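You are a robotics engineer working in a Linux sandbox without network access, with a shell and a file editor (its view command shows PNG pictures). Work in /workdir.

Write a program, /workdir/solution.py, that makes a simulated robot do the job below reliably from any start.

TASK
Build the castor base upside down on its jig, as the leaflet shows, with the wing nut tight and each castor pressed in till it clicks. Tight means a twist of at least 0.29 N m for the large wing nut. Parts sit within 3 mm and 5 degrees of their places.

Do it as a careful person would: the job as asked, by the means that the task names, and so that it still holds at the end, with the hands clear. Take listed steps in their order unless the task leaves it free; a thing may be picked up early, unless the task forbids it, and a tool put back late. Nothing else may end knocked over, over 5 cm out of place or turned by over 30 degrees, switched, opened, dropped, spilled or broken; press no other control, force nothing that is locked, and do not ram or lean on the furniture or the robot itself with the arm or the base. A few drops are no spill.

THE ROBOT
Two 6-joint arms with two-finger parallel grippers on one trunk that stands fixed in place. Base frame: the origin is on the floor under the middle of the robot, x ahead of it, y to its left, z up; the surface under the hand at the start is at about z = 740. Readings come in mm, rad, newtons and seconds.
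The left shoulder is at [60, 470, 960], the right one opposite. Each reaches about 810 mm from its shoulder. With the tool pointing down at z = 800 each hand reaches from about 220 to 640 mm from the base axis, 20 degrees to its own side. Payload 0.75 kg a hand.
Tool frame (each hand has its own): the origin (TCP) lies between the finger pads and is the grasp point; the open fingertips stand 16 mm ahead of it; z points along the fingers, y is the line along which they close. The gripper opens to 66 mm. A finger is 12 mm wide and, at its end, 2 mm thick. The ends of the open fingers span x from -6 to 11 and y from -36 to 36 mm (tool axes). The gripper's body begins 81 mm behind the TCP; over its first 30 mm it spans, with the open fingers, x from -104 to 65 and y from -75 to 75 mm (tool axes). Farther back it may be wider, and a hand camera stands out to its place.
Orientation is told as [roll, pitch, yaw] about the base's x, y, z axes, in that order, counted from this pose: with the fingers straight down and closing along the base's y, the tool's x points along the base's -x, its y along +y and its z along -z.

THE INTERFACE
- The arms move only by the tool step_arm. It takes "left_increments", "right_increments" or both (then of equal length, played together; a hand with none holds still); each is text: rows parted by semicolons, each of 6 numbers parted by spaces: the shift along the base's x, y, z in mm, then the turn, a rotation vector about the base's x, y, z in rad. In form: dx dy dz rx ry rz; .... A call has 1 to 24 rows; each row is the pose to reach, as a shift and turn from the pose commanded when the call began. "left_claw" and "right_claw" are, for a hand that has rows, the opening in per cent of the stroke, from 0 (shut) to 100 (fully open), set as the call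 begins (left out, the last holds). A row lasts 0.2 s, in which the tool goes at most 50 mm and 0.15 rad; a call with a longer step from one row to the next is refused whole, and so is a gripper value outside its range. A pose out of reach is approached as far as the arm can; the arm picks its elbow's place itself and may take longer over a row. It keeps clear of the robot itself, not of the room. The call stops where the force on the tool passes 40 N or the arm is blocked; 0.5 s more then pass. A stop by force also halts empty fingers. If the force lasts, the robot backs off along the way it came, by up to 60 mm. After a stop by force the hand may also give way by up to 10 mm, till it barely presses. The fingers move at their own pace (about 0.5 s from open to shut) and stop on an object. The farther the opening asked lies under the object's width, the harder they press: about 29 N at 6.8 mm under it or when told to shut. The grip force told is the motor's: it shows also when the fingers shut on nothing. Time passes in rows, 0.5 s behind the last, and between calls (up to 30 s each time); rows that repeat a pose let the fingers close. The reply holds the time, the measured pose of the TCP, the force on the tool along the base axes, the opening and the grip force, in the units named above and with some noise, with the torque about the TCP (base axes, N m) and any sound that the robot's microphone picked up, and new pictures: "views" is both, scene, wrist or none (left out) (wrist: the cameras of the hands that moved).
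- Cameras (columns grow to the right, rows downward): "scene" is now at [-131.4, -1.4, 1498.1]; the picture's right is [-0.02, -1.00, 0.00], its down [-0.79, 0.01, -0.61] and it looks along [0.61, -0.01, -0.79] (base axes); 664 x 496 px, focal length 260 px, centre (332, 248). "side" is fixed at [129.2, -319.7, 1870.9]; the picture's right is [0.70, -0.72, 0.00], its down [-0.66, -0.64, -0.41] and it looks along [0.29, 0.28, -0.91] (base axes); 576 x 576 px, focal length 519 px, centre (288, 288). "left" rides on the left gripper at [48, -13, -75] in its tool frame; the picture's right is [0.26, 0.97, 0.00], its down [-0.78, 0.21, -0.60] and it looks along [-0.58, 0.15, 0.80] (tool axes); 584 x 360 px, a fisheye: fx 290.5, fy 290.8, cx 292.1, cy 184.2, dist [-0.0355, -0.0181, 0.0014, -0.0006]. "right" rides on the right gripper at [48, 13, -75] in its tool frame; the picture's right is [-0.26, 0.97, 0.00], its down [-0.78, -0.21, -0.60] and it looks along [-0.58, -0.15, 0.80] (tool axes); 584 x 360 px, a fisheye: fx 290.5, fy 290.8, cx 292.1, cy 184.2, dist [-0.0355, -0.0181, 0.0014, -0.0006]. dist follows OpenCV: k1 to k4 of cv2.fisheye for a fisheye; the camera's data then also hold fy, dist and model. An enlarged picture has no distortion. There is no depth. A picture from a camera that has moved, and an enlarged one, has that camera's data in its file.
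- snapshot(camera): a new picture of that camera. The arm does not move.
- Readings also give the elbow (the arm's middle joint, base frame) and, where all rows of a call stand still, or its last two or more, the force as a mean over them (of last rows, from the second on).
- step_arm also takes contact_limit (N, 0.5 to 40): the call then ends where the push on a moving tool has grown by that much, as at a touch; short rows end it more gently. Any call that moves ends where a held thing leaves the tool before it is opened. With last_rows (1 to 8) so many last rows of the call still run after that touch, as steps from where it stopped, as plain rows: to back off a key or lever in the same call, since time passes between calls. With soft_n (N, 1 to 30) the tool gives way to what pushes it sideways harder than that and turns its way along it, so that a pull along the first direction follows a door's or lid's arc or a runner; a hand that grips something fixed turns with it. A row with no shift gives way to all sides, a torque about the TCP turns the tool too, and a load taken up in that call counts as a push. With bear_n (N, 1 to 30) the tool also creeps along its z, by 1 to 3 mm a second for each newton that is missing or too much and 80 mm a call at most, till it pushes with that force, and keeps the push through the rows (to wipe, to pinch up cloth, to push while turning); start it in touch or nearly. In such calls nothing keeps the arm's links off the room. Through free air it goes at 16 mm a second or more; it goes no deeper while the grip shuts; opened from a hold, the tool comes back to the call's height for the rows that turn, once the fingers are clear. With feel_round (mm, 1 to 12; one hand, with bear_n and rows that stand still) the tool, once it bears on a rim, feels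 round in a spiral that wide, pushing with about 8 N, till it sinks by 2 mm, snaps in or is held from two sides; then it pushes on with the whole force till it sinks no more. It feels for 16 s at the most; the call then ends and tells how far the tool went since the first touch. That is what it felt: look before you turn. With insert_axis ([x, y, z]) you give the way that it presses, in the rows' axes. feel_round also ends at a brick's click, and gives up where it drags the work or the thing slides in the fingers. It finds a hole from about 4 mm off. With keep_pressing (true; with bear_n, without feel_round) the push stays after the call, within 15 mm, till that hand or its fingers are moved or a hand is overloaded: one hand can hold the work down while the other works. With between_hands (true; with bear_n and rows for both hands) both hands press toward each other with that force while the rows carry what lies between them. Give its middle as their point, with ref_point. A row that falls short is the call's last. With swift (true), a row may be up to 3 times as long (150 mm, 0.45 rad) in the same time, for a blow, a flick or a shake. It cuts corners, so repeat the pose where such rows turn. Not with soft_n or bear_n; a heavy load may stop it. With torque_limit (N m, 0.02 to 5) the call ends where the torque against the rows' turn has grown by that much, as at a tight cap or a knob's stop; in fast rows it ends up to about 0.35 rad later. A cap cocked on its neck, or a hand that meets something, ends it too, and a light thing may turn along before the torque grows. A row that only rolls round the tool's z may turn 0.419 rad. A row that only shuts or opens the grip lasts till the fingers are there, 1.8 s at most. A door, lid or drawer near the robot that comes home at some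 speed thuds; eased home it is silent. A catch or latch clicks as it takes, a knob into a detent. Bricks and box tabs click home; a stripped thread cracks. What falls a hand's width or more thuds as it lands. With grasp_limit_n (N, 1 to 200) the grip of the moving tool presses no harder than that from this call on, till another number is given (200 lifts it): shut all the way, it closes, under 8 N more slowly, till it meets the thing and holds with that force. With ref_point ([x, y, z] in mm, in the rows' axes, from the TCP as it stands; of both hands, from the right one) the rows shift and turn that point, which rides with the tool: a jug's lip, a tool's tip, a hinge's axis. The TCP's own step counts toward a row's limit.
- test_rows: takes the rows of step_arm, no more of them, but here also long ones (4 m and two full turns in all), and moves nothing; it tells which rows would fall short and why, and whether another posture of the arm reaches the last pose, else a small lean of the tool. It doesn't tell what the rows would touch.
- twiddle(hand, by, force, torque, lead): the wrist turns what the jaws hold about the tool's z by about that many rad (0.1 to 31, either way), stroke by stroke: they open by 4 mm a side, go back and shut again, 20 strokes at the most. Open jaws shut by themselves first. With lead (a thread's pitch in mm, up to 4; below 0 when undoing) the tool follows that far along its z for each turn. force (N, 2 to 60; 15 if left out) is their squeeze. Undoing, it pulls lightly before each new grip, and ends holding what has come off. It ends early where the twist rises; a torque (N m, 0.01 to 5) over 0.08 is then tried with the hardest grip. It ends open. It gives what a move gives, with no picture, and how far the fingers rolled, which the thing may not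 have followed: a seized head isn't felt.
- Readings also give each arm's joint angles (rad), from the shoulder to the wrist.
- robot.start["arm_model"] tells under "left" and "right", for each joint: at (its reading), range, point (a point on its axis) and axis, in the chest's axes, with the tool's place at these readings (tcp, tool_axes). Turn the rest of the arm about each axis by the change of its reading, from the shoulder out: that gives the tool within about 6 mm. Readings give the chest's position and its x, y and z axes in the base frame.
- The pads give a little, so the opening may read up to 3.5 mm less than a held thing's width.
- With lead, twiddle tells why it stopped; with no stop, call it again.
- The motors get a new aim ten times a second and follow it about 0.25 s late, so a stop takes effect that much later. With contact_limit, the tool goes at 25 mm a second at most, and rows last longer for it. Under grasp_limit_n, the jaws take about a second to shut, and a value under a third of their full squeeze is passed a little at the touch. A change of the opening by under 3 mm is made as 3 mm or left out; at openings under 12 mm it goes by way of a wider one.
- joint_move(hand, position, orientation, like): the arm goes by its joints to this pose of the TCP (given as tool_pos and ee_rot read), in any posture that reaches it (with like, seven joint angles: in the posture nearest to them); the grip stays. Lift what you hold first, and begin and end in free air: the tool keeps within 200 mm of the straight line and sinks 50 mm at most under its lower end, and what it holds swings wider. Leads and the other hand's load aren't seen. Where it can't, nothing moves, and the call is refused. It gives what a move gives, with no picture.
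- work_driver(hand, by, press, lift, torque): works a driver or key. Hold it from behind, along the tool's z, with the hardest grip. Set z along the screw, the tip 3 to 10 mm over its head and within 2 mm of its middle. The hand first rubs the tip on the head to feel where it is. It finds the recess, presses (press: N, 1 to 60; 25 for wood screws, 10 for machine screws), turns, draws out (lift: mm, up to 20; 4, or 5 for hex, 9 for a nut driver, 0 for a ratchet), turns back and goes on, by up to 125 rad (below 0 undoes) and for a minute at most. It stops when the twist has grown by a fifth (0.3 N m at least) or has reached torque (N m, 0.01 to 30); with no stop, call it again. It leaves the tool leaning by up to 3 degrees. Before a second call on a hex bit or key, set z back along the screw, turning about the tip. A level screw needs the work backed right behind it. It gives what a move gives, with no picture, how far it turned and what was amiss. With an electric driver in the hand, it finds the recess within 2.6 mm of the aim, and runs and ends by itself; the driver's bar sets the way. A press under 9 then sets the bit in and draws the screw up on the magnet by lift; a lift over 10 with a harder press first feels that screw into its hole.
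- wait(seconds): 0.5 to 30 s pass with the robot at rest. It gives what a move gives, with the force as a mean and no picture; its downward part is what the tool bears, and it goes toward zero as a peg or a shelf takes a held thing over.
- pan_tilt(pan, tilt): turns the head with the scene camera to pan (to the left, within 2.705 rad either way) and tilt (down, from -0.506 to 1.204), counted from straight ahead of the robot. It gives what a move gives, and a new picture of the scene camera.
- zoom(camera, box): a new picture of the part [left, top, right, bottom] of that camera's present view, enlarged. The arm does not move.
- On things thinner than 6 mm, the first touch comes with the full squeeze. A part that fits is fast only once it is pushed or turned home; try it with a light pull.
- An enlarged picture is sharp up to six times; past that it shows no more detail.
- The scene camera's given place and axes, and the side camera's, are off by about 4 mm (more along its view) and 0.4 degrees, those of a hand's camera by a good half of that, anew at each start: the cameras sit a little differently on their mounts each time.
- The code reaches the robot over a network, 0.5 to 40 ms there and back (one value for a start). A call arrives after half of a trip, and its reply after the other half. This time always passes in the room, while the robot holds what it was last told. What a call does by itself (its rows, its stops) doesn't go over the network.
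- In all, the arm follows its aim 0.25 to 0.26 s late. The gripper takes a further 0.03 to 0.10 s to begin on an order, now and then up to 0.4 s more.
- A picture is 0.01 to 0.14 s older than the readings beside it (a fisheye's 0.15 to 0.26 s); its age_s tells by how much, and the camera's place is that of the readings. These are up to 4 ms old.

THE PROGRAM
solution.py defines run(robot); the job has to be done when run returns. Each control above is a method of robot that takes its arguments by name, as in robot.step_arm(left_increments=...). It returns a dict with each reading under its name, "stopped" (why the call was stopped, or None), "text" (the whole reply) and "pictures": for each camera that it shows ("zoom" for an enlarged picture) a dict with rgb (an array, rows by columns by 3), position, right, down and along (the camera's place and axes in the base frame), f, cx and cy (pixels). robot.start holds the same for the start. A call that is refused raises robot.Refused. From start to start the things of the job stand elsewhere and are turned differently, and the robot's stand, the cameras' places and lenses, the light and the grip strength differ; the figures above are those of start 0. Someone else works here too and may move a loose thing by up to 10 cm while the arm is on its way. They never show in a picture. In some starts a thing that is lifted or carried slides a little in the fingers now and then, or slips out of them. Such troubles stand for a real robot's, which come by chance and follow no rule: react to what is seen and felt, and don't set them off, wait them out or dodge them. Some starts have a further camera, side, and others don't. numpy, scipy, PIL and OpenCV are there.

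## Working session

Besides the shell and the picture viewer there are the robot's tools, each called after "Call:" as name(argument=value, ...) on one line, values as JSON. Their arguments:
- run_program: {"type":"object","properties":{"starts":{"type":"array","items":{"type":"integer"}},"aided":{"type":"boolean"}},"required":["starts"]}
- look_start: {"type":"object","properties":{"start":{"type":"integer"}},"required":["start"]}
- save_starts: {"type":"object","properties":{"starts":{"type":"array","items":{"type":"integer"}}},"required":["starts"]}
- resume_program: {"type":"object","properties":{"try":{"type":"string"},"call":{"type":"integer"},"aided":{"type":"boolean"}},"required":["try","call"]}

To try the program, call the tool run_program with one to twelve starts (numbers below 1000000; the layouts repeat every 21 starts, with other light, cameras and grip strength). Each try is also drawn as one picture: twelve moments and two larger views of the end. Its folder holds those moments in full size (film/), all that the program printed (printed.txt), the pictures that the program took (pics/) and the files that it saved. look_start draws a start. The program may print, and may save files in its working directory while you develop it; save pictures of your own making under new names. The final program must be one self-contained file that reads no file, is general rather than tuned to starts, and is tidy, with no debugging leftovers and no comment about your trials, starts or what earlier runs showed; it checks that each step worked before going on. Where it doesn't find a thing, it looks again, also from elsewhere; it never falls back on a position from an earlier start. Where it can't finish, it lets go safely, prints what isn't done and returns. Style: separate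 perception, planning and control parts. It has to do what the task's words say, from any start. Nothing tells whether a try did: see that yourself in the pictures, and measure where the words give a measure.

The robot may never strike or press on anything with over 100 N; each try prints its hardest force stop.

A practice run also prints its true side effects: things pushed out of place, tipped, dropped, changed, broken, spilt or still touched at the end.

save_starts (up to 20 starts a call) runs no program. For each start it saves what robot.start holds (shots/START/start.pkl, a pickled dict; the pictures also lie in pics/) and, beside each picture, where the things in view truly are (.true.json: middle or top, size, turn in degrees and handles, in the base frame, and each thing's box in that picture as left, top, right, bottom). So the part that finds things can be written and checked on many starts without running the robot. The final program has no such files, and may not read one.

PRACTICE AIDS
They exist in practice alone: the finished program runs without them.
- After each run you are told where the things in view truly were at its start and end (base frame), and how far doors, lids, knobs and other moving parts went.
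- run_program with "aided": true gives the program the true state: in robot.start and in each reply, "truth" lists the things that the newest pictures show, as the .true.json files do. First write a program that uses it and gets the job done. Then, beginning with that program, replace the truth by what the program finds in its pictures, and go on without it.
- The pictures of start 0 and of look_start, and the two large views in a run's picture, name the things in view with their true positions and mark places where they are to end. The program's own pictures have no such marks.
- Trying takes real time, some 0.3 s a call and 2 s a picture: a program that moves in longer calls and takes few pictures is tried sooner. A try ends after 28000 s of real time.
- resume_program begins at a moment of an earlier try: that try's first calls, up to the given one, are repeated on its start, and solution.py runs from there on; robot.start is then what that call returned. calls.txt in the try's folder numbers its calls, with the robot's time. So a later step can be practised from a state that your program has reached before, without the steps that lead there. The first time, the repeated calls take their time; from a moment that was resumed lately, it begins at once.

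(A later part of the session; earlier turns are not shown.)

```bash
cd /workdir; cat src/23_survey.py src/24_scene.py
```

```text
def stitch(pictures):
    """One picture out of enlarged parts of the same camera's view."""
    f = pictures[0]["f"]
    boxes = np.array([np.r_[-p["cx"], -p["cy"], np.shape(p["rgb"])[1] - p["cx"],
                            np.shape(p["rgb"])[0] - p["cy"]] * f / p["f"] for p in pictures])
    low = boxes[:, :2].min(0) + 2
    size = (boxes[:, 2:].max(0) - 2 - low).astype(int)
    rgb = np.zeros((size[1], size[0], 3), np.uint8)
    for picture, box in zip(pictures, boxes):
        scale = f / picture["f"]
        cv2.warpAffine(np.ascontiguousarray(picture["rgb"]),
                       np.c_[np.eye(2) * scale, box[:2] - low + (scale - 1) / 2],
                       tuple(size), rgb, cv2.INTER_LINEAR, cv2.BORDER_TRANSPARENT)
    return dict(pictures[0], rgb=rgb, cx=-low[0], cy=-low[1])


class Colours:
    """A view's colours, as they differ from that of the bare work top, which many of some pixels show."""

    def __init__(self, view, samples):
        colour = np.log(cv2.GaussianBlur(view.rgb.astype(np.float32), (0, 0), 2) + 10)
        smooth = view.tensor(2.0)[..., ::2].sum(2) < FAINT ** 2
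        spots = tuple(samples.astype(int).T[::-1])
        usual = self.commonest(colour[spots][smooth[spots]] if smooth[spots].any() else colour[spots])
        colour -= usual
        self.light, self.warmth = colour.mean(2), colour[..., 0] - colour[..., 2]
        tint = np.linalg.norm(colour - self.light[..., None], axis=2) / max(norm(usual - usual.mean()), 0.08)
        patches = cv2.connectedComponents((smooth & (tint < 1.1)).astype(np.uint8), connectivity=4)[1]
        area, plain = np.bincount(patches.ravel()), smooth & (tint < 0.7)
        self.shaded = (tint < 0.9) & (self.light > -0.9) & (self.light < 0.2)
        tint, light = (np.bincount(patches.ravel(), part.ravel()) / np.maximum(area, 1) for part in (tint, self.light))
        bare = (area > 300) & (tint < 0.55) & (light > -0.6) & (light < 0.25) & (np.arange(len(area)) > 0)
        self.bare = bare[patches]
        broad = cv2.morphologyEx((self.bare & plain).astype(np.uint8), cv2.MORPH_OPEN, round_kernel(8))
        count, patches = cv2.connectedComponents(broad)
        self.top = (np.bincount(patches[spots], minlength=count) > 3)[patches] & (broad > 0)

    @staticmethod
    def commonest(colours):
        hues = colours - 0.85 * colours.mean(1, keepdims=True)
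        alike = np.linalg.norm(hues[:, None] - hues, axis=-1) < 0.06
        return np.median(colours[alike[alike.sum(1).argmax()]], 0)

    def like(self, shape):
        """The pixels that have a colour which a part may have."""
        darkest, lightest, coldest, warmest = TONES[shape]
        return ((self.light > darkest) & (self.light < lightest) & ~self.bare
                & (self.warmth > coldest) & (self.warmth < warmest))


def all_round(count):
    """Directions that are spread evenly over the sphere."""
    rise = (np.arange(count) + 0.5) / count * 2 - 1
    angles = np.arange(count) * math.pi * (3 - math.sqrt(5))
    return np.c_[np.sqrt(1 - rise ** 2)[:, None] * np.c_[np.cos(angles), np.sin(angles)], rise]


def pitched(step):
    """Directions all round in a shape's x-z plane."""
    return [(math.sin(angle * DEG), 0, math.cos(angle * DEG)) for angle in range(0, 360, step)]


TONES = {LEG: (-3, 3, -0.3, 0.5), DISC: (-1, 1, 0.65, 3), CASTOR: (-3, -0.25, -0.1, 0.5),
         WASHER: (-0.3, 1, 0, 0.6), BUSH: (-0.25, 3, 0.05, 0.6), NUT: (-1, 1, -0.3, 0.6)}
USUAL_RESTS = {     # in the order of the search: large parts first
    LEG: resting(LEG, [EZ], 72), DISC: resting(DISC, [EZ], 1), CASTOR: resting(CASTOR, [EY, -EY], 24),
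    WASHER: resting(WASHER, [EZ], 1), BUSH: np.r_[resting(BUSH, [EZ, -EZ], 1), resting(BUSH, [(1, 0, 0.2)], 18)],
    NUT: resting(NUT, [EZ], 12, 2)}
ODD_RESTS = {
    LEG: resting(LEG, [EY, -EY, (0.07, 0, -1), (0.15, 0, 1), (-0.15, 0, 1)], 72),
    DISC: resting(DISC, [(0.2, 0, 1), (0.4, 0, 1), (0.36, 0, -1), -EZ], 12),
    CASTOR: resting(CASTOR, [*pitched(15), *all_round(40)], 18),
    BUSH: resting(BUSH, pitched(20)[1:9], 18), NUT: resting(NUT, all_round(40), 14),
    WASHER: resting(WASHER, [(0.3, 0, 1), (0.7, 0, 1), (1, 0, 0.5), EX], 12)}
SWIVELS = np.array([    # the turns of a castor that leave its wheels as they are, in six groups
    shift(AXLE) @ turn(EY, np.arange(first, first + 120, 4) * DEG) @ turn(EZ, flip) @ shift(-AXLE)
    for first in (0, 120, 240) for flip in (0, math.pi)])
FIXTURE_RESTS = {RACK: resting(RACK, [EZ], 120, 2), PEG_BOARD: resting(PEG_BOARD, [EZ], 120, 2),
                 STAND: resting(STAND, [EZ], 8, 4), LEAFLET: turn(EZ, np.arange(-24, 25) * DEG)}


def observe(view, shape, pose, spread, covers=(), reach=0, widths=(5, 3, 2, 1.3, 1, 1)):
    """A shape fitted to a view, from a pose that may be off by reach, among some other bodies."""
    body, others = Body(pose, spread, shape), view.covers
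    view.covers = others + [(cover.shape, cover.pose, False) for cover in covers]
    if reach:
        depth = apply(inverse(view.camera.pose) @ pose, shape.middle)[2]
        offset, _ = best_offset(view, [body], reach * view.f / depth)
        body.pose = shift(view.camera.pose[:3, :2] @ offset * depth / view.f) @ pose
    fit([(view, [body])], widths)
    view.covers = others
    return body


def best_of(bodies):
    return max(bodies, key=lambda body: body.evidence)


def look_alikes(view, body, covers):
    """For a castor whose wheels fit, the likeliest poses with its fork turned about them."""
    if body.shape is not CASTOR or body.support < 0.42:
        return []
    covers = [other for other in covers if norm(other.centre - body.centre) < other.shape.radius + 70]
    width = max(1.5, 0.7 * view.f / norm(body.centre - view.camera.pose[:3, 3]))
    forks = [best_of(observe(view, CASTOR_FORK, pose, None, covers, widths=(width,)) for pose in group)
             for group in body.pose @ SWIVELS]
    return [fork.pose for fork in sorted(forks, key=lambda fork: -fork.evidence)[:3]]


def locate(view, shape, poses, spread, covers, reach, good=0.64):
    """The best fit from the first of some poses or, if that is not good, from any of them; or None."""
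    covers = [body for body in covers if norm(body.centre - poses[0][:3, 3]) < body.shape.radius + 170]
    widths = (8, 5, 3, 2, 1.3, 1, 1)
    fits = [observe(view, shape, poses[0], spread, covers),
            observe(view, shape, poses[0], spread, covers, reach, widths)]
    if best_of(fits).support < good:
        fits += [observe(view, shape, pose, spread, covers, reach, widths) for pose in poses[1:]]
    if best_of(fits).support < 0.68:
        fits += [observe(view, shape, pose, level_spread(pose, 3, 1.5, 0.06, 0.15), covers)
                 for pose in look_alikes(view, best_of(fits), covers)]
    body = best_of(fits)
    return body if body.support > 0.5 and body.seen > 20 else None


def find_hub(view):
    """The hub on its jig, anywhere before the robot, or None."""
    box = np.array(list(itertools.product((350, 720), (-300, 300), [TABLE + 45])))
    matches = EdgeMap(view).search(HUB, resting(HUB, [EZ], 12, 5), outlined(view, [box]), 6)
    hubs = [observe(view, HUB, pose, level_spread(pose, 8, 8, 0.007, 0.2), widths=(8, 5, 3, 2, 1.3, 1, 1))
            for _, poses in matches[:2] for pose in poses[:1]]
    if not hubs or best_of(hubs).support < 0.55:
        return None
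    pose = best_of(hubs).pose
    place = view.on_level(view.project(pose[:3, 3]), TABLE)
    return Body(frame(rot(EZ * heading(pose[:, 0])), place), shape=HUB)


class Survey:
    """What one view of the work top shows, apart from the things that are known already."""

    def __init__(self, edges, supports, known, region, colours, phantoms):
        """Parts may lie on the supports, but not on the other known things. Phantoms are not found again."""
        self.view, self.edges, self.colours = edges.view, edges, colours
        self.eye = self.view.camera.pose[:3, 3]
        self.phantoms = [body for body in phantoms if norm(body.found_from - self.eye) < 30]
        self.known, self.found, self.region = supports + known, [], region.copy()
        for body in self.known:
            self.explain(body, body in supports)

    def explain(self, body, support=False):
        """Takes a thing out of the search; the leaflet with the parts that are drawn on it."""
        if body.shape is LEAFLET:
            self.region &= ~silhouette(self.view, [body])
        if not support and body.shape is not DISC:
            mask = silhouette(self.view, [body], 2)
            self.edges.blank(mask)
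            self.region &= ~mask
        elif len(body.shape.edges):
            self.edges.erase(body)

    def fixtures(self):
        behind = self.known[0].pose[:3, 3] + list(itertools.product((250, 450), (-200, 200), [LEAFLET.middle[2]]))
        for shape, rests in FIXTURE_RESTS.items():
            region = outlined(self.view, [behind]) if shape is LEAFLET else self.region
            matches = self.edges.search(shape, rests, region, 12)
            bodies = [observe(self.view, shape, poses[0], level_spread(poses[0], 5, 1, 0.004, 0.05),
                              widths=(3, 2, 1.3, 1)) for _, poses in matches[:3]]
            if bodies and best_of(bodies).support > 0.5:
                self.known.append(best_of(bodies))
                self.explain(self.known[-1], True)
        return [body for body in self.known if body.shape in FIXTURE_RESTS]

    def strange(self):
        """The pixels that show neither the bare work top nor a thing that is known."""
        return ~self.colours.bare & ~silhouette(self.view, self.known + self.found, 12)

    def parts(self, wanted, weakest):
        """Finds up to so many loose parts of each shape, first in their usual rests, then in any.

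        weakest is the least support that a fit in any rest has to have.
        """
        for rests, least in ((USUAL_RESTS, 0.6), (ODD_RESTS, weakest)):
            for shape, count in wanted.items():
                missing = count - sum(body.shape is shape for body in self.found)
                if missing > 0:
                    self.look_for(shape, rests[shape] if rests is USUAL_RESTS
                                  else np.r_[USUAL_RESTS[shape], rests[shape]], missing, least)
        return self.found

    def likely_region(self, shape, like):
        """Where a part's middle may be: among pixels of its colour, but not on some broad thing."""
        if shape is LEG:
            return self.region & like
        scale = self.view.f / norm(self.eye - self.known[0].centre)
        broad = cv2.morphologyEx(self.strange().astype(np.uint8), cv2.MORPH_OPEN,
                                 np.ones((round(30 * scale), round(200 * scale)), np.uint8))
        like = like & self.region & (broad == 0)
        return self.region & (cv2.blur(like.astype(np.float32), (round(shape.radius * 0.7 * scale),) * 2) > 0.25)

    def look_for(self, shape, rests, count, least):
        floor, like = Relief(self.known + self.found).widened(-3), self.colours.like(shape)
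        matches = self.edges.search(shape, rests, self.likely_region(shape, like), 30 + 8 * count)
        matches = [(score, poses, apply(poses[0], shape.middle)) for score, poses in matches if score > 0.45]
        bodies = []
        while matches and len(bodies) < count + 8 and sum(b.support > 0.62 for b in bodies) < count:
            score, _, place = matches[0]
            same = [norm(other - place) < min(30, shape.radius) for _, _, other in matches]
            rivals = [pose for (other, poses, _), near in zip(matches, same) if near and other > score - 0.06
                      for pose in poses]
            matches = [match for match, near in zip(matches, same) if not near]
            bodies.append(self.examine(shape, rivals[:8], floor))
            if not self.credible(bodies[-1], like):
                bodies[-1].support = 0.0
        for body in sorted(bodies, key=lambda body: 0.2 * self.share(self.colours.shaded, body) - body.support):
            column, row = self.view.project(body.centre).clip(0, self.view.size - 1).astype(int)
            if count > 0 and body.support > least and self.region[row, column]:
                body.found_from = self.eye
                self.found.append(body)
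                self.explain(body)
                count -= 1

    def share(self, mask, body):
        """How much of a body's outline some pixels fill."""
        return mask[silhouette(self.view, [body])].mean()

    def credible(self, body, like):
        """Whether a fit shows enough, has the colour of its part, is no leg's socket and has not led astray before."""
        sight = unit(self.eye - body.centre)
        if body.shape is WASHER and abs(body.pose[:3, 2] @ sight) < 0.4:
            return False
        sockets = [apply(leg.pose, (SOCKET, 0, SOCKET_TOP)) for leg in self.known if leg.shape is LEG]
        if body.shape in (WASHER, NUT) and any(norm(np.cross(socket - self.eye, sight)) < 20 for socket in sockets):
            return False
        return body.seen > 30 and self.share(like, body) >= 0.4 and not any(
            other.shape is body.shape and norm(other.centre - body.centre) < 10 for other in self.phantoms)

    def examine(self, shape, poses, floor):
        """The best fit from some matches, and from the turns of that fit that look much like it."""
        covers = self.known + self.found
        body = best_of(self.settled(shape, pose, floor, covers) for pose in poses)
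        return best_of([body] + [self.settled(shape, pose, floor, covers)
                                 for pose in look_alikes(self.view, body, covers)])

    def settled(self, shape, pose, floor, covers):
        """Fits a match, once it is moved along its ray till it lies on what is under it."""
        ray = self.eye - apply(pose, shape.middle)
        moves = np.outer(np.arange(-30, 90), ray / ray[2])
        points = apply(pose, shape.points) + moves[:, None]
        clear = (points[..., 2] - floor[Relief.cells(points)]).min(1) > -0.8
        pose = shift(moves[clear.argmax()]) @ pose
        return observe(self.view, shape, pose, level_spread(pose, 4, 1.5, 0.06, 0.2), covers,
                       widths=(3, 2, 1.3, 1, 1))


@dataclasses.dataclass
class Load:
    """A part in a hand, and the grip that it was taken with."""

    shape: Shape
    tool: np.ndarray            # the tool's pose when it was taken
    held: np.ndarray            # its pose in the tool's frame
    width: float
    opening: float
    swivels: bool               # whether it is a castor that is held by a wheel

    @property
    def cloud(self):
        """Points all over the part, in the tool's frame, in any way that it may have swung."""
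        poses = self.held @ swivel(np.arange(8 if self.swivels else 1) * 45 * DEG)
        return apply(poses, self.shape.cloud).reshape(-1, 3)


class Scene:
    """What is known about the work top: the hub, the parts that are fitted or loose, and the rest."""

    SWEEP = 213.0               # how far from the hub the fitted legs reach

    def __init__(self, hub):
        self.hub = hub
        self.fitted = {}        # by (shape, slot): the part's pose in the hub's frame
        self.tight = False
        self.loose, self.fixtures = [], []
        self.phantoms = []      # the finds that have come to nothing
        self.top = None         # the corners of the work top, as far as it was seen
        self.home = self.tall = self.ground = None
        self.start()

    def start(self):
        """Takes the hub's pose as the one that it stands at by itself."""
        self.home = heading(self.hub.pose[:, 0])
        self.tall = Relief([self.jig]).height
        self.tall[Relief.grid()[..., 0] < 205] = TABLE + 100        # the robot's own stand
        self.ground = self.tall.copy()                              # with things of unknown kind

    @property
    def centre(self):
        return self.hub.pose[:3, 3]

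    @property
    def jig(self):
        return Body(shift(self.centre), shape=JIG)

    @property
    def turned(self):
        """How far the hub is turned from the way that it stood at first."""
        return wrap(heading(self.hub.pose[:, 0]) - self.home)

    def turn_hub(self, angle):
        self.hub.pose = self.hub.pose @ turn(EZ, angle)

    def turn_toward(self, leg, slot):
        """The turn of the hub that would bring a slot's socket to that of a leg's pose."""
        return wrap(heading(apply(leg, EX * SOCKET) - self.centre) - heading(self.hub.pose[:, 0]) - slot * 72 * DEG)

    def assembly(self, without=()):
        return [self.hub] + [Body(self.hub.pose @ pose, shape=key[0])
                             for key, pose in self.fitted.items() if key not in without]

    def empty(self, shape):
        """The slots that still lack a kind of part."""
        return [slot for slot in range(FITTINGS[shape].count) if (shape, slot) not in self.fitted]

    def is_held_in(self, shape, slot):
        """Whether another part has been fitted over a seat."""
        cover = {LEG: (DISC, 0), DISC: (WASHER, 0), WASHER: (NUT, 0), BUSH: (CASTOR, slot)}.get(shape)
        return cover in self.fitted

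    def slot_near(self, body):
        """The empty slot that a loose part seems to sit in, or None."""
        tip = FITTINGS[body.shape].tip
        misses = {slot: apply(body.pose, tip) - apply(self.hub.pose @ seat_pose(body.shape, slot), tip)
                  for slot in self.empty(body.shape)}
        return next((slot for slot, miss in misses.items() if norm(miss[:2]) < 20 and abs(miss[2]) < 9), None)

    def riders(self):
        """The loose parts that seem to sit in a seat."""
        return [body for body in self.loose if self.slot_near(body) is not None]

    def seat_like(self, body, slot):
        """A slot's seat, turned about its z as a part is."""
        seat = self.hub.pose @ seat_pose(body.shape, slot)
        return seat @ turn(EZ, heading((inverse(seat) @ body.pose)[:, 0]) * (FITTINGS[body.shape].spins > 1))

    def adopt(self, body, slot):
        """Counts a part as fitted."""
        self.loose = [other for other in self.loose if other is not body]
        self.fitted[body.shape, slot] = inverse(self.hub.pose) @ self.seat_like(body, slot)

    def forget(self, body):
        """Stops believing in a loose part."""
        self.loose.remove(body)
        if body.found_from is not None:
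            self.phantoms.append(body)

    def next_shape(self):
        """The first kind of part in the leaflet's order that is not all in yet, or None."""
        return next((shape for shape in FITTINGS if self.empty(shape)), None)

    def missing(self):
        """How many parts of each kind are neither fitted nor known to lie somewhere."""
        return {shape: len(self.empty(shape)) - sum(body.shape is shape for body in self.loose)
                for shape in USUAL_RESTS}

    def in_the_way(self):
        """The loose parts that a fitted leg may run into."""
        clouds = [apply(body.pose, body.shape.cloud) - self.centre for body in self.loose]
        return [body for body, cloud in zip(self.loose, clouds)
                if ((np.hypot(*cloud.T[:2]) < self.SWEEP) & (cloud[:, 2] > SLOT_FLOOR - 3)).any()]

    def lying_on(self, body):
        """The loose parts that lie on or over another."""
        top, found = Relief([body]).widened(-2), []
        for other in self.loose:
            cloud = apply(other.pose, other.shape.cloud)
            under = top[Relief.cells(cloud)]
            if other is not body and ((under > TABLE + 1) & (cloud[:, 2] > under + 1)).sum() > 2:
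                if other.centre[2] > body.centre[2]:
                    found.append(other)
        return found
```

```bash
cd /workdir; cat src/25_observer.py src/26_calib.py src/30_kin.py
```

```text
def spun(pose, point, angles):
    """A pose turned about the vertical through a point, by each of some angles in degrees."""
    return turned_about(pose, point, EZ, np.array(angles) * DEG)


def cocked(seat, tilt):
    """The poses of a washer that has caught on the tip of a stud, over its seat."""
    return raised(seat, 8) @ turn(EZ, np.arange(8) * 45 * DEG) @ turn(EY, tilt * DEG)


def variants(body):
    """A loose part's pose, and others that it may be mistaken for or may have dropped into."""
    if body.shape is not WASHER:
        return spun(body.pose, body.centre, (0, 14, -14, 28, -28))
    level = shift(body.pose[:3, 3])
    return [body.pose, level, shift(*body.centre[:2], TABLE), *cocked(level, 24), *cocked(level, 45)]


def is_seated(body, seat, across):
    """Whether a part is down in a seat whose place is known to within across."""
    tip = FITTINGS[body.shape].tip
    miss = apply(body.pose, tip) - apply(seat, tip)
    along, tilt = {NUT: (3.5, 7), CASTOR: (1.0, 3.5)}.get(body.shape, (2.0, 3.5))
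    return norm(miss[:2]) < across and abs(miss[2]) < along and lean(body.pose) < tilt * DEG


def shows_in_seat(body):
    """Whether a fit at a seat is good enough. The small round parts look much like their bare seats."""
    return body.support > (0.6 if body.shape in (WASHER, NUT, BUSH) else 0.5)


class Observer:
    """Keeps a scene up to date from pictures."""

    def __init__(self, scene):
        self.scene, self.head = scene, None

    def overview(self, view):
        """Takes in the head's view of the whole work top; gives the fitted parts that it does not show."""
        scene, first = self.scene, self.head is None
        if first:
            view.camera = Body(view.told, [4, 4, 10, 0.007, 0.007, 0.007])
            aim_camera(view, [scene.hub], 30)
            fit([(view, [scene.hub])], (8, 5, 3, 2, 1.3, 1, 1))
            self.head = Body(view.camera.pose)
        view.camera = self.head
        edges, colours = EdgeMap(view), Colours(view, self.samples(view))
        if first:
            outline = cv2.convexHull(np.argwhere(colours.top)[:, ::-1].astype(np.int32))
            scene.top = view.on_level(outline[:, 0], TABLE)
        self.find_turn(edges)
        scene.loose = [body for body in scene.loose if self.may_be_there(view, body)]
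        doubted = self.check_seats(view)
        within = np.array(list(itertools.product((200, 840), (-800, 700), [TABLE + 10])))
        survey = self.survey(edges, colours, outlined(view, [scene.top]) & outlined(view, [within]))
        if first:
            scene.fixtures = survey.fixtures()
        scene.loose += survey.parts(scene.missing(), 0.48)
        heights = self.unknown_heights(view, survey.strange(), colours.shaded)
        if first:
            scene.tall = np.maximum(scene.tall, np.where(heights > TABLE + 120, heights, 0))
        scene.ground = np.maximum(scene.tall, np.where(heights > TABLE + 120, 0, heights))
        return doubted

    def close_view(self, view, shape):
        """Searches a wide view from a hand's camera for the missing parts of a kind."""
        scene, edges, samples = self.scene, EdgeMap(view), self.samples(view)
        fingers = silhouette(view, [Body(view.camera.pose @ pose, shape=form) for form, pose, _ in view.covers], 4)
        samples = samples[~fingers[tuple(samples.astype(int).T[::-1])]]
        if len(samples) < 12:
            return
        edges.blank(fingers)
        places = view.on_level(np.moveaxis(np.indices(view.size[::-1])[::-1], 0, -1), TABLE + 10)
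        near = np.linalg.norm(places - view.camera.pose[:3, 3], axis=-1) < 420
        near &= Relief.within(scene.top, -20)[Relief.cells(places)]
        survey = self.survey(edges, Colours(view, samples), near & ~fingers)
        for body in survey.parts({shape: scene.missing()[shape]}, 0.6):
            scene.loose.append(body)
            close = np.linalg.norm(Relief.grid() - body.centre, axis=-1) < body.shape.radius + 50
            scene.ground[close] = scene.tall[close]

    def samples(self, view):
        """Pixels of the work top to both sides of the jig; many of them show it bare."""
        scene = self.scene
        places = np.array(list(itertools.product(range(-220, 301, 20), range(-560, 561, 20), [0])))
        places = scene.centre + places[np.hypot(places[:, 0].clip(None, 0), places[:, 1]) > 235]
        if scene.top is not None:
            places = places[Relief.within(scene.top, 0)[Relief.cells(places)]]
        pixels = view.project(places)
        return pixels[view.contains(pixels)]

    def survey(self, edges, colours, region):
        """A search of a view for loose parts that are not known yet."""
        scene = self.scene
        flat = [body for body in scene.assembly() if body.shape in (HUB, LEG, DISC)]
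        rest = [body for body in scene.assembly() if body.shape not in (HUB, LEG, DISC)]
        region = region & (cv2.erode(colours.bare.astype(np.uint8), round_kernel(6)) == 0)
        return Survey(edges, [*flat, scene.jig, *scene.fixtures], rest + scene.loose, region, colours,
                      scene.phantoms)

    def covers(self, *without):
        """All the bodies of the scene but some loose ones and some (shape, slot)."""
        scene = self.scene
        return [scene.jig, *scene.assembly(without), *scene.fixtures,
                *(body for body in scene.loose if body not in without)]

    def may_be_there(self, view, body):
        """Whether the view shows a loose part where it was, or could not show it."""
        seen = observe(view, body.shape, body.pose, level_spread(body.pose, 2, 1, 0.02, 0.04), self.covers(body))
        return seen.support > 0.5 or seen.seen < 0.15 * len(body.shape.edges)

    def find_turn(self, edges):
        """Finds how the hub is turned, from its legs if it has any."""
        scene, view = self.scene, edges.view
        legs = {slot: pose for (shape, slot), pose in scene.fitted.items() if shape is LEG}
        turns = np.arange(-180, 180) * DEG
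        hubs, still = scene.hub.pose @ turn(EZ, turns), np.zeros((1, 2), int)
        scores = [edges.scores(edges.coarse, LEG, hubs @ pose, still) for pose in legs.values()]
        scores = np.mean(scores or [edges.scores(edges.fine, HUB, hubs, still)], 0)[:, 0]
        scene.turn_hub(turns[np.argmax(scores - 0.1 * abs(turns))])
        misses = []
        for slot, pose in legs.items():
            pose = scene.hub.pose @ pose
            leg = observe(view, LEG, pose, level_spread(pose, 3, 0.5, 0.005, 0.03), self.covers((LEG, slot)))
            if leg.support > 0.5:
                misses.append(scene.turn_toward(leg.pose, slot))
        if misses:
            scene.turn_hub(np.mean(misses))

    def check_seats(self, view):
        """Takes the parts that lie in an empty seat as loose; gives the fitted ones that seem to be gone."""
        scene, doubted = self.scene, []
        for shape, slot in [(shape, slot) for shape in FITTINGS for slot in range(FITTINGS[shape].count)]:
            key = (shape, slot)
            if key in scene.fitted and scene.is_held_in(shape, slot):
                continue
            if key in scene.fitted:
                body = self.in_seat(view, shape, slot)
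                if not shows_in_seat(body) and body.seen > 30:
                    doubted.append(key)
            elif shape is scene.next_shape() and scene.missing()[shape] > 0:
                body = self.in_seat(view, shape, slot)
                if shows_in_seat(body) and all(norm(body.centre - other.centre) > 10 for other in scene.loose):
                    scene.loose.append(body)
        return doubted

    def confirm(self, view, shape, slot):
        """Whether a picture from a hand's camera shows a fitted part in its seat."""
        self.find_support(view, shape, slot, self.scene.hub.pose @ support_pose(shape, slot))
        return shows_in_seat(self.in_seat(view, shape, slot))

    def in_seat(self, view, shape, slot):
        """The best fit of a part at a seat, in any turn that it may have there."""
        seat = self.scene.hub.pose @ self.scene.fitted.get((shape, slot), seat_pose(shape, slot))
        if FITTINGS[shape].support is LEG:
            leg = self.scene.hub.pose @ seat_pose(LEG, slot)
            seen = observe(view, LEG, leg, level_spread(leg, 3, 1, 0.005, 0.03), self.covers((LEG, slot)), 5)
            seat = seen.pose @ inverse(leg) @ seat
        spread, covers = level_spread(seat, 2, 3 if shape is NUT else 1, 0.02, 0.1), self.covers((shape, slot))
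        fits = [observe(view, shape, seat, spread, covers, reach) for reach in (0, 4)]
        if best_of(fits).support < 0.6 and shape in (NUT, CASTOR):
            fits += [observe(view, shape, pose, spread, covers, 5) for pose in spun(seat, seat[:3, 3], range(0, 360, 20))]
        elif best_of(fits).support < 0.6 and shape is WASHER:
            fits += [observe(view, shape, pose, level_spread(pose, 2.5, 2, 0.15, 0.1), covers, 4)
                     for pose in [seat, *cocked(seat, 24)]]
        return best_of(fits)

    def unknown_heights(self, view, strange, shaded):
        """How high a thing may stand on each cell, if all of it is to show in the strange pixels."""
        cores = cv2.morphologyEx((strange & ~shaded).astype(np.uint8), cv2.MORPH_OPEN, round_kernel(6))
        strange = cv2.dilate(cores, np.ones((71, 71), np.uint8)) & strange
        strange = cv2.morphologyEx(strange, cv2.MORPH_OPEN, round_kernel(7))
        strange = cv2.morphologyEx(strange, cv2.MORPH_CLOSE, round_kernel(12)) > 0
        grid, heights = Relief.grid(), np.full(Relief.SIZE, TABLE, np.float32)
        alive = Relief.within(self.scene.top, 10) & view.contains(view.project(grid))
        for rise in range(0, 300, 6):
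            pixels = view.project(grid[alive] + rise * EZ)
            columns, rows = pixels.clip(0, view.size - 1).astype(int).T
            alive[alive] = strange[rows, columns]
            heights[alive] = TABLE + rise + 6
        return heights

    def refine(self, view, body):
        """Fits a loose part anew from a close picture; tells whether it is still there."""
        spread = level_spread(body.pose, *((4, 3, 0.2, 0.15) if body.shape is WASHER else (4, 1.5, 0.06, 0.15)))
        seen = locate(view, body.shape, variants(body), spread, self.covers(body), 12)
        if seen:
            body.pose = seen.pose
        return bool(seen)

    def find_load(self, view, tool, load):
        """Fits a held part anew, which may have slid or swung between the fingers; gives its body or None."""
        pad = inverse(load.held) @ shift(PAD)
        carry = np.kron(np.eye(2), pad[:3, :3])
        carry[:3, 3:] = np.cross(np.eye(3), pad[:3, 3]) @ pad[:3, :3]
        spread = carry @ np.diag(np.square([2, 0.5, 2, 0.03, 0.12, 0.03])) @ carry.T
        poses = tool @ turned_about(load.held, PAD, EY, np.array([0, 8, -8, 18, -18, 30, -30]) * DEG)
        body = locate(view, load.shape, poses, spread, self.covers(), 8)
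        if body:
            steady = observe(view, load.shape, poses[0], spread / 16, self.covers(), widths=(3, 2, 1.3, 1, 1))
            body = steady if steady.evidence > 0.9 * body.evidence else body
            held = inverse(tool) @ body.pose
            swing = inverse(held) @ load.held
            load.held = held @ swivel(math.atan2(swing[0, 2], swing[0, 0]) * load.swivels)
        return body

    def find_hub(self, view, pose, covers, doubt):
        """The hub's pose as a hand's camera sees it, or None. Its turn is measured where its slots show."""
        scene, covers = self.scene, [*self.scene.assembly()[1:], *covers]
        slotted = (DISC, 0) not in scene.fitted and len(in_sight(view, apply(pose, SLOT_RIMS), covers)) > 40
        poses = list(spun(pose, pose[:3, 3], (0, 6, -6) if slotted else (0,)))
        poses += list(shift(np.r_[np.eye(3), -np.eye(3)] * 5) @ pose) if doubt > 2 else []
        hub = locate(view, HUB, poses, level_spread(pose, 2.5, 1.2, 0.004, 0.04 if slotted else 0.001), covers,
                     3 + doubt, 0.75 if doubt > 2 else 0.64)
        if hub:
            scene.turn_hub(wrap(heading(hub.pose[:, 0]) - heading(scene.hub.pose[:, 0])))
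        return hub and hub.pose

    def find_leg(self, view, pose, slot, covers=(), doubt=3.0):
        """A fitted leg's pose as a hand's camera sees it, or None. The hub's turn is set by it."""
        scene = self.scene
        leg = locate(view, BUSHED_LEG if (BUSH, slot) in scene.fitted else LEG,
                     spun(pose, scene.centre, (0, 5, -5, 10, -10) if doubt > 2 else (0,)),
                     level_spread(pose, doubt, 1, 0.004, doubt / 100),
                     [*scene.assembly([(LEG, slot), (BUSH, slot)]), *covers], 4 * doubt)
        if leg:
            scene.turn_hub(scene.turn_toward(leg.pose, slot))
        return leg and leg.pose

    def find_support(self, view, shape, slot, pose, covers=(), doubt=3.0):
        """The frame that a seat is given in, as a hand's camera sees it near a pose; or None."""
        if FITTINGS[shape].support is LEG:
            return self.find_leg(view, pose, slot, covers, doubt)
        hub = self.find_hub(view, pose @ inverse(support_pose(shape, slot)), covers, doubt)
        return None if hub is None else hub @ support_pose(shape, slot)

    def seated_slot(self, view, body):
        """The empty slot that a loose part is seen to sit in, or None."""
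        slot = self.scene.slot_near(body)
        if slot is not None:
            support = self.scene.hub.pose @ support_pose(body.shape, slot)
            support = self.find_support(view, body.shape, slot, support, [body])
            if support is not None and is_seated(body, support @ FITTINGS[body.shape].seat, 3.0):
                return slot
        return None

    def find_released(self, view, body):
        """Fits a part that was let go just over its pose; tells whether it has come to rest there."""
        poses = [raised(body.pose, height) for height in (0, 4, 10, 18)]
        seen = locate(view, body.shape, poses, level_spread(body.pose, 1.5, 4, 0.04, 0.08), self.covers(body), 5)
        if seen:
            body.pose = seen.pose
        return bool(seen) or self.refine(view, body)

    def find_nut(self, view):
        """The nut's height over the washer, or None. Its pose is kept in the scene."""
        scene = self.scene
        disc, nut = (scene.hub.pose @ scene.fitted[shape, 0] for shape in (DISC, NUT))
        seen = locate(view, DISC, [disc], level_spread(disc, 2, 1, 0.004, 0.001), [Body(nut, shape=NUT)], 3)
        if not seen:
            return None
        offset = shift(seen.pose[:3, 3] - disc[:3, 3])
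        body = best_of(observe(view, NUT, pose, level_spread(nut, 0.7, 2, 0.01, 0.2), widths=(8, 5, 3, 2, 1.3, 1, 1))
                       for pose in offset @ nut @ turn(EZ, np.arange(8) * math.pi / 8))
        if body.support < 0.5:
            return None
        height = (inverse(seen.pose) @ body.pose)[2, 3]
        own = turn(EZ, heading(body.pose[:, 0]) - heading(scene.hub.pose[:, 0]))
        scene.fitted[NUT, 0] = raised(own, HUB_TOP + height)
        return height - DISC_TOP - WASHER_TOP


def find_mount(view, mount, fingers):
    """The camera's pose in the tool's frame, from the fingers' outlines in its picture; or None."""
    own = View.__new__(View)
    own.__dict__.update(view.__dict__, covers=[])
    fits = []
    for depth in np.arange(-10, 10.1, 2.5):
        own.camera = Body(mount, [2.5, 2.5, 2.5, 0.004, 0.004, 0.004])
        own.camera.pose = mount @ shift(0, 0, depth)
        own.camera.pose = own.camera.pose @ shift(*(-90 * best_offset(own, fingers, 0.08 * own.f)[0] / own.f), 0)
        fit([(own, fingers)])
        fits.append((min(finger.support for finger in fingers), own.camera))
    support, camera = max(fits, key=lambda pair: pair[0])
    return camera if support > 0.6 else None


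def find_camera(view, hub, doubt):
    """Fits the view's camera, whose aim may be off by up to doubt, to the hub on its jig."""
    told, best = view.camera.pose, (0.0, None)
    for roll in (0.0, 0.05, -0.05, 0.1, -0.1)[:1 + 2 * round(doubt / 0.1)]:
        view.camera = Body(told, [20, 20, 20, 0.1, 0.1, 0.1])
        view.camera.pose = told @ turn(EZ, roll)
        aim_camera(view, [hub], doubt * view.f)
        fit([(view, [hub])], (8, 6, 4, 3, 2, 1.3, 1, 1))
        best = max(best, (hub.support, view.camera), key=lambda pair: pair[0])
        if best[0] > 0.72:
            break
    view.camera = best[1]
    return best[0] > 0.55


class Calibration:
    """Learns how the arms truly stand, and where the hub is, from their cameras' pictures of it.

    The unknowns of each arm are its joints' offsets, its base and its camera's mount.
    """

    ARM = [3 * DEG] * 6 + [1.5] * 3 + [0.15 * DEG] * 3 + [2.5] * 3 + [0.25 * DEG] * 3
    HUB = [15, 15, 0.1, 1e-4, 1e-4, 0.1]
    NOISE = np.diag(np.square([0.4] * 3 + [0.1 * DEG] * 3))

    def __init__(self, arms, hub):
        self.arms, self.hub, self.hub_guess = arms, hub, hub.pose.copy()
        self.mounts = [arm.mount for arm in arms]
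        self.spread = np.array(self.ARM * len(arms) + self.HUB)
        self.errors = np.zeros(len(self.spread))
        self.sightings = []

    def add(self, arm, camera, of_hub):
        """Notes a fitted camera: its pose in the hub's world, or in the tool's frame."""
        seen = inverse(self.hub.pose) @ camera.pose if of_hub else camera.pose
        noise = camera.covariance + self.NOISE * (1 if of_hub else 0.5)
        self.sightings.append((arm, arm.q if of_hub else None, seen,
                               np.linalg.cholesky(np.linalg.inv(noise)).T))

    def adopt(self, errors):
        for arm, mount, own in zip(self.arms, self.mounts, errors[:-6].reshape(-1, 18)):
            shoulder = arm.chain.shoulder
            arm.chain.offsets = own[:6]
            arm.chain.base = shift(shoulder) @ twist(own[6:12]) @ shift(-shoulder)
            arm.mount = mount @ twist(own[12:])
        self.hub.pose = self.hub_guess @ twist(errors[-6:])

    def misses(self, errors):
        self.adopt(errors)
        back = inverse(self.hub.pose)
        return np.array([weight @ untwist(inverse(seen) @ (
            arm.mount if q is None else back @ arm.chain.forward(q) @ arm.mount))
            for arm, q, seen, weight in self.sightings])

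    def solve(self):
        """Adopts the errors that explain the sightings best; gives each sighting's miss."""
        for _ in range(3):
            misses = self.misses(self.errors)
            slopes = np.stack([self.misses(self.errors + step * 1e-3) - misses
                               for step in np.diag(self.spread)], -1) * 1e3
            step = np.zeros(len(self.spread))
            for count in range(4):
                left = np.linalg.norm(misses + slopes @ step, axis=1)
                trust = 1 / np.sqrt(1 + (left / 4) ** 2) if count else np.ones(len(left))
                rows = (slopes * trust[:, None, None]).reshape(-1, len(step))
                step = -np.linalg.solve(rows.T @ rows + np.eye(len(step)), self.errors / self.spread
                                        + rows.T @ (misses * trust[:, None]).ravel())
            self.errors = self.errors + step * self.spread
        return np.linalg.norm(self.misses(self.errors), axis=1)


# ======================================================================================
# Planning
# ======================================================================================

class Chain:
    """The kinematics of one arm: waist, shoulder, elbow, forearm roll, wrist pitch and roll.

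    Joint angles are always the ones that the motors read; offsets and base say how the arm truly
    stands. The wrist is kept bent to one side, since the arm gets stuck where it is straight.
    Most methods take stacks of angles or poses as well.
    """

    UPPER, FORE, HAND = np.array([59.55, 0.0, 300.0]), 300.0, 199.75
    JOINTS = [0, 1, 3, 4, 5, 6]             # the readings have a seventh, unused, joint
    AXES = np.array([EZ, EY, EY, EZ, EY, EZ])
    CROSS = np.cross(np.eye(3), AXES[:, None])
    SPARE = np.array([0.05, 0.005, 0.25, 0.3, 0.03, 0.12])      # what a plan leaves of each range
    STIFFNESS = np.array([50, 300, 300, 12.5, 115, 8.4])        # N m for each rad
    MASSES = np.array([0.82, 1.12, 0.44])   # kg, as if at the elbow, the wrist and the TCP

    def __init__(self, model, chest):
        self.shoulder = np.array(chest, float).round() + model["point"][1]
        self.outward = np.sign(self.shoulder[1])
        self.signs = np.where(self.AXES[:, 2] > 0, model["axis"][0][2], 1.0)
        self.stops = np.array(model["range"])[self.JOINTS].T + [[0.004], [-0.004]]
        self.low, self.high = self.stops + [[0.056], [-0.056]]
        self.high[1], self.low[2], self.low[4] = self.stops[1, 1], 0.3, 0.17
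        self.offsets, self.base = np.zeros(6), np.eye(4)
        self.strength = 14.0                # the burden (N m) under which the shoulder can just rise

    def links(self, q):
        """The rotation after each joint, and the places of the elbow, the wrist and the TCP."""
        angles = (q * self.signs)[..., None, None]
        own = np.eye(3) + np.sin(angles) * self.CROSS + (1 - np.cos(angles)) * (self.CROSS @ self.CROSS)
        turns = list(itertools.accumulate(np.moveaxis(own, -3, 0), np.matmul))
        elbow = self.shoulder + turns[1] @ self.UPPER
        wrist = elbow + turns[2][..., 2] * self.FORE
        return turns, elbow, wrist, wrist + turns[5][..., 2] * self.HAND

    def reading(self, q):
        """The pose that the robot reads at these joint angles."""
        turns, _, _, tcp = self.links(q)
        return frame(turns[5], tcp)

    def forward(self, q):
        """The true pose at these joint angles."""
        return self.base @ self.reading(q + self.offsets)

    def jacobian(self, q):
        turns, elbow, wrist, tcp = self.links(q)
        axes = np.einsum("jab,jb->ja", np.array(turns), self.AXES) * self.signs[:, None]
        return np.c_[np.cross(axes, tcp - np.array([self.shoulder] * 2 + [elbow] + [wrist] * 3)), axes].T

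    def angles(self, reading):
        """The joint angles, elbow up, at which the robot reads a pose; stretched if it is too far."""
        wrist = reading[..., :3, 3] - reading[..., :3, 2] * self.HAND - self.shoulder
        (x, y, z), upper = np.moveaxis(wrist, -1, 0), norm(self.UPPER)
        cosine = (x * x + y * y + z * z - upper ** 2 - self.FORE ** 2) / (2 * upper * self.FORE)
        bend, crank = np.arccos(np.clip(cosine, -1, 1)), math.atan2(self.UPPER[0], self.UPPER[2])
        waist = np.arctan2(y, x)
        slope = np.arctan2(np.hypot(x, y), z) - np.arctan2(np.sin(bend), upper / self.FORE + np.cos(bend))
        rest = turn(EY, -slope - bend) @ turn(EZ, -waist) @ reading
        return self.signs * np.stack([
            waist, slope - crank, bend + crank, np.arctan2(rest[..., 1, 2], rest[..., 0, 2]),
            np.arccos(np.clip(rest[..., 2, 2], -1, 1)), np.arctan2(rest[..., 2, 1], -rest[..., 2, 0])], -1)

    def solve(self, pose):
        """The joint angles for a true pose, whether they are within the ranges or not."""
        return self.angles(inverse(self.base) @ pose) - self.offsets

    def allows(self, q, spare=0.0):
        return ((q > self.low + spare) & (q < self.high - spare)).all(-1)

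    def burden(self, q, mass):
        """The torque on the shoulder from the weight of the arm and of a mass in its hand."""
        turns, *places = self.links(q)
        levers = ((np.array(places) - self.shoulder) * turns[0][..., 0]).sum(-1)
        return GRAVITY * (self.MASSES + [0, 0, mass]) @ levers

    def reserve(self, q, mass):
        return self.strength - self.burden(q, mass)

    def toward(self, pose, last, mass):
        """The joint angles for a pose, coming from others near them.

        Where a joint is at the end of its range or strength the rest stand in, and the tool leans.
        """
        q, weights = last + wrap(self.solve(pose) - last), np.array([1, 1, 1, 20, 20, 20])
        low, high = np.minimum(self.low - 0.03, last), np.maximum(np.minimum(self.high + 0.03, self.stops[1]), last)
        low[1] = last[1] if self.reserve(last, mass) < 0 else low[1]
        free = (q >= low) & (q <= high)
        if not free.all():
            q = np.where(free, last, np.clip(q, low, high))
            for _ in range(4):
                slopes = self.jacobian(q) * free * weights[:, None]
                step = np.linalg.lstsq(slopes, difference(pose, self.forward(q)) * weights, rcond=None)[0]
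                q = np.clip(q + np.clip(step, -0.3, 0.3), low, high)
        return q

    def nearest(self, pose):
        """The joint angles for a pose or, if it is out of range, for one near it."""
        return self.toward(pose, np.clip(self.solve(pose), self.low - 0.03, np.minimum(self.high + 0.03, self.stops[1])), 0)

    def strain(self, q, mass=0.0):
        """How ill a posture suits fine work: stretched, twisted, burdened or near the end of a range."""
        room = np.minimum(q - self.low, self.high - q)
        cost = ((np.maximum(1.15 - q[..., 2], 0) / 0.34) ** 2 + (q[..., 3] / 2.2) ** 2
                + (np.maximum(0.7 - q[..., 4], 0) / 0.3) ** 2 + (np.maximum(0.13 - room[..., 1], 0) / 0.07) ** 2
                + ((np.maximum(0.25 - room[..., 4:], 0) / 0.2) ** 2).sum(-1))
        if mass > 0.1:
            cost += np.clip((0.8 - self.reserve(q, mass)) / 0.45, 0, 1.8) ** 2
        return np.where(self.allows(q, self.SPARE), cost, np.inf)
```

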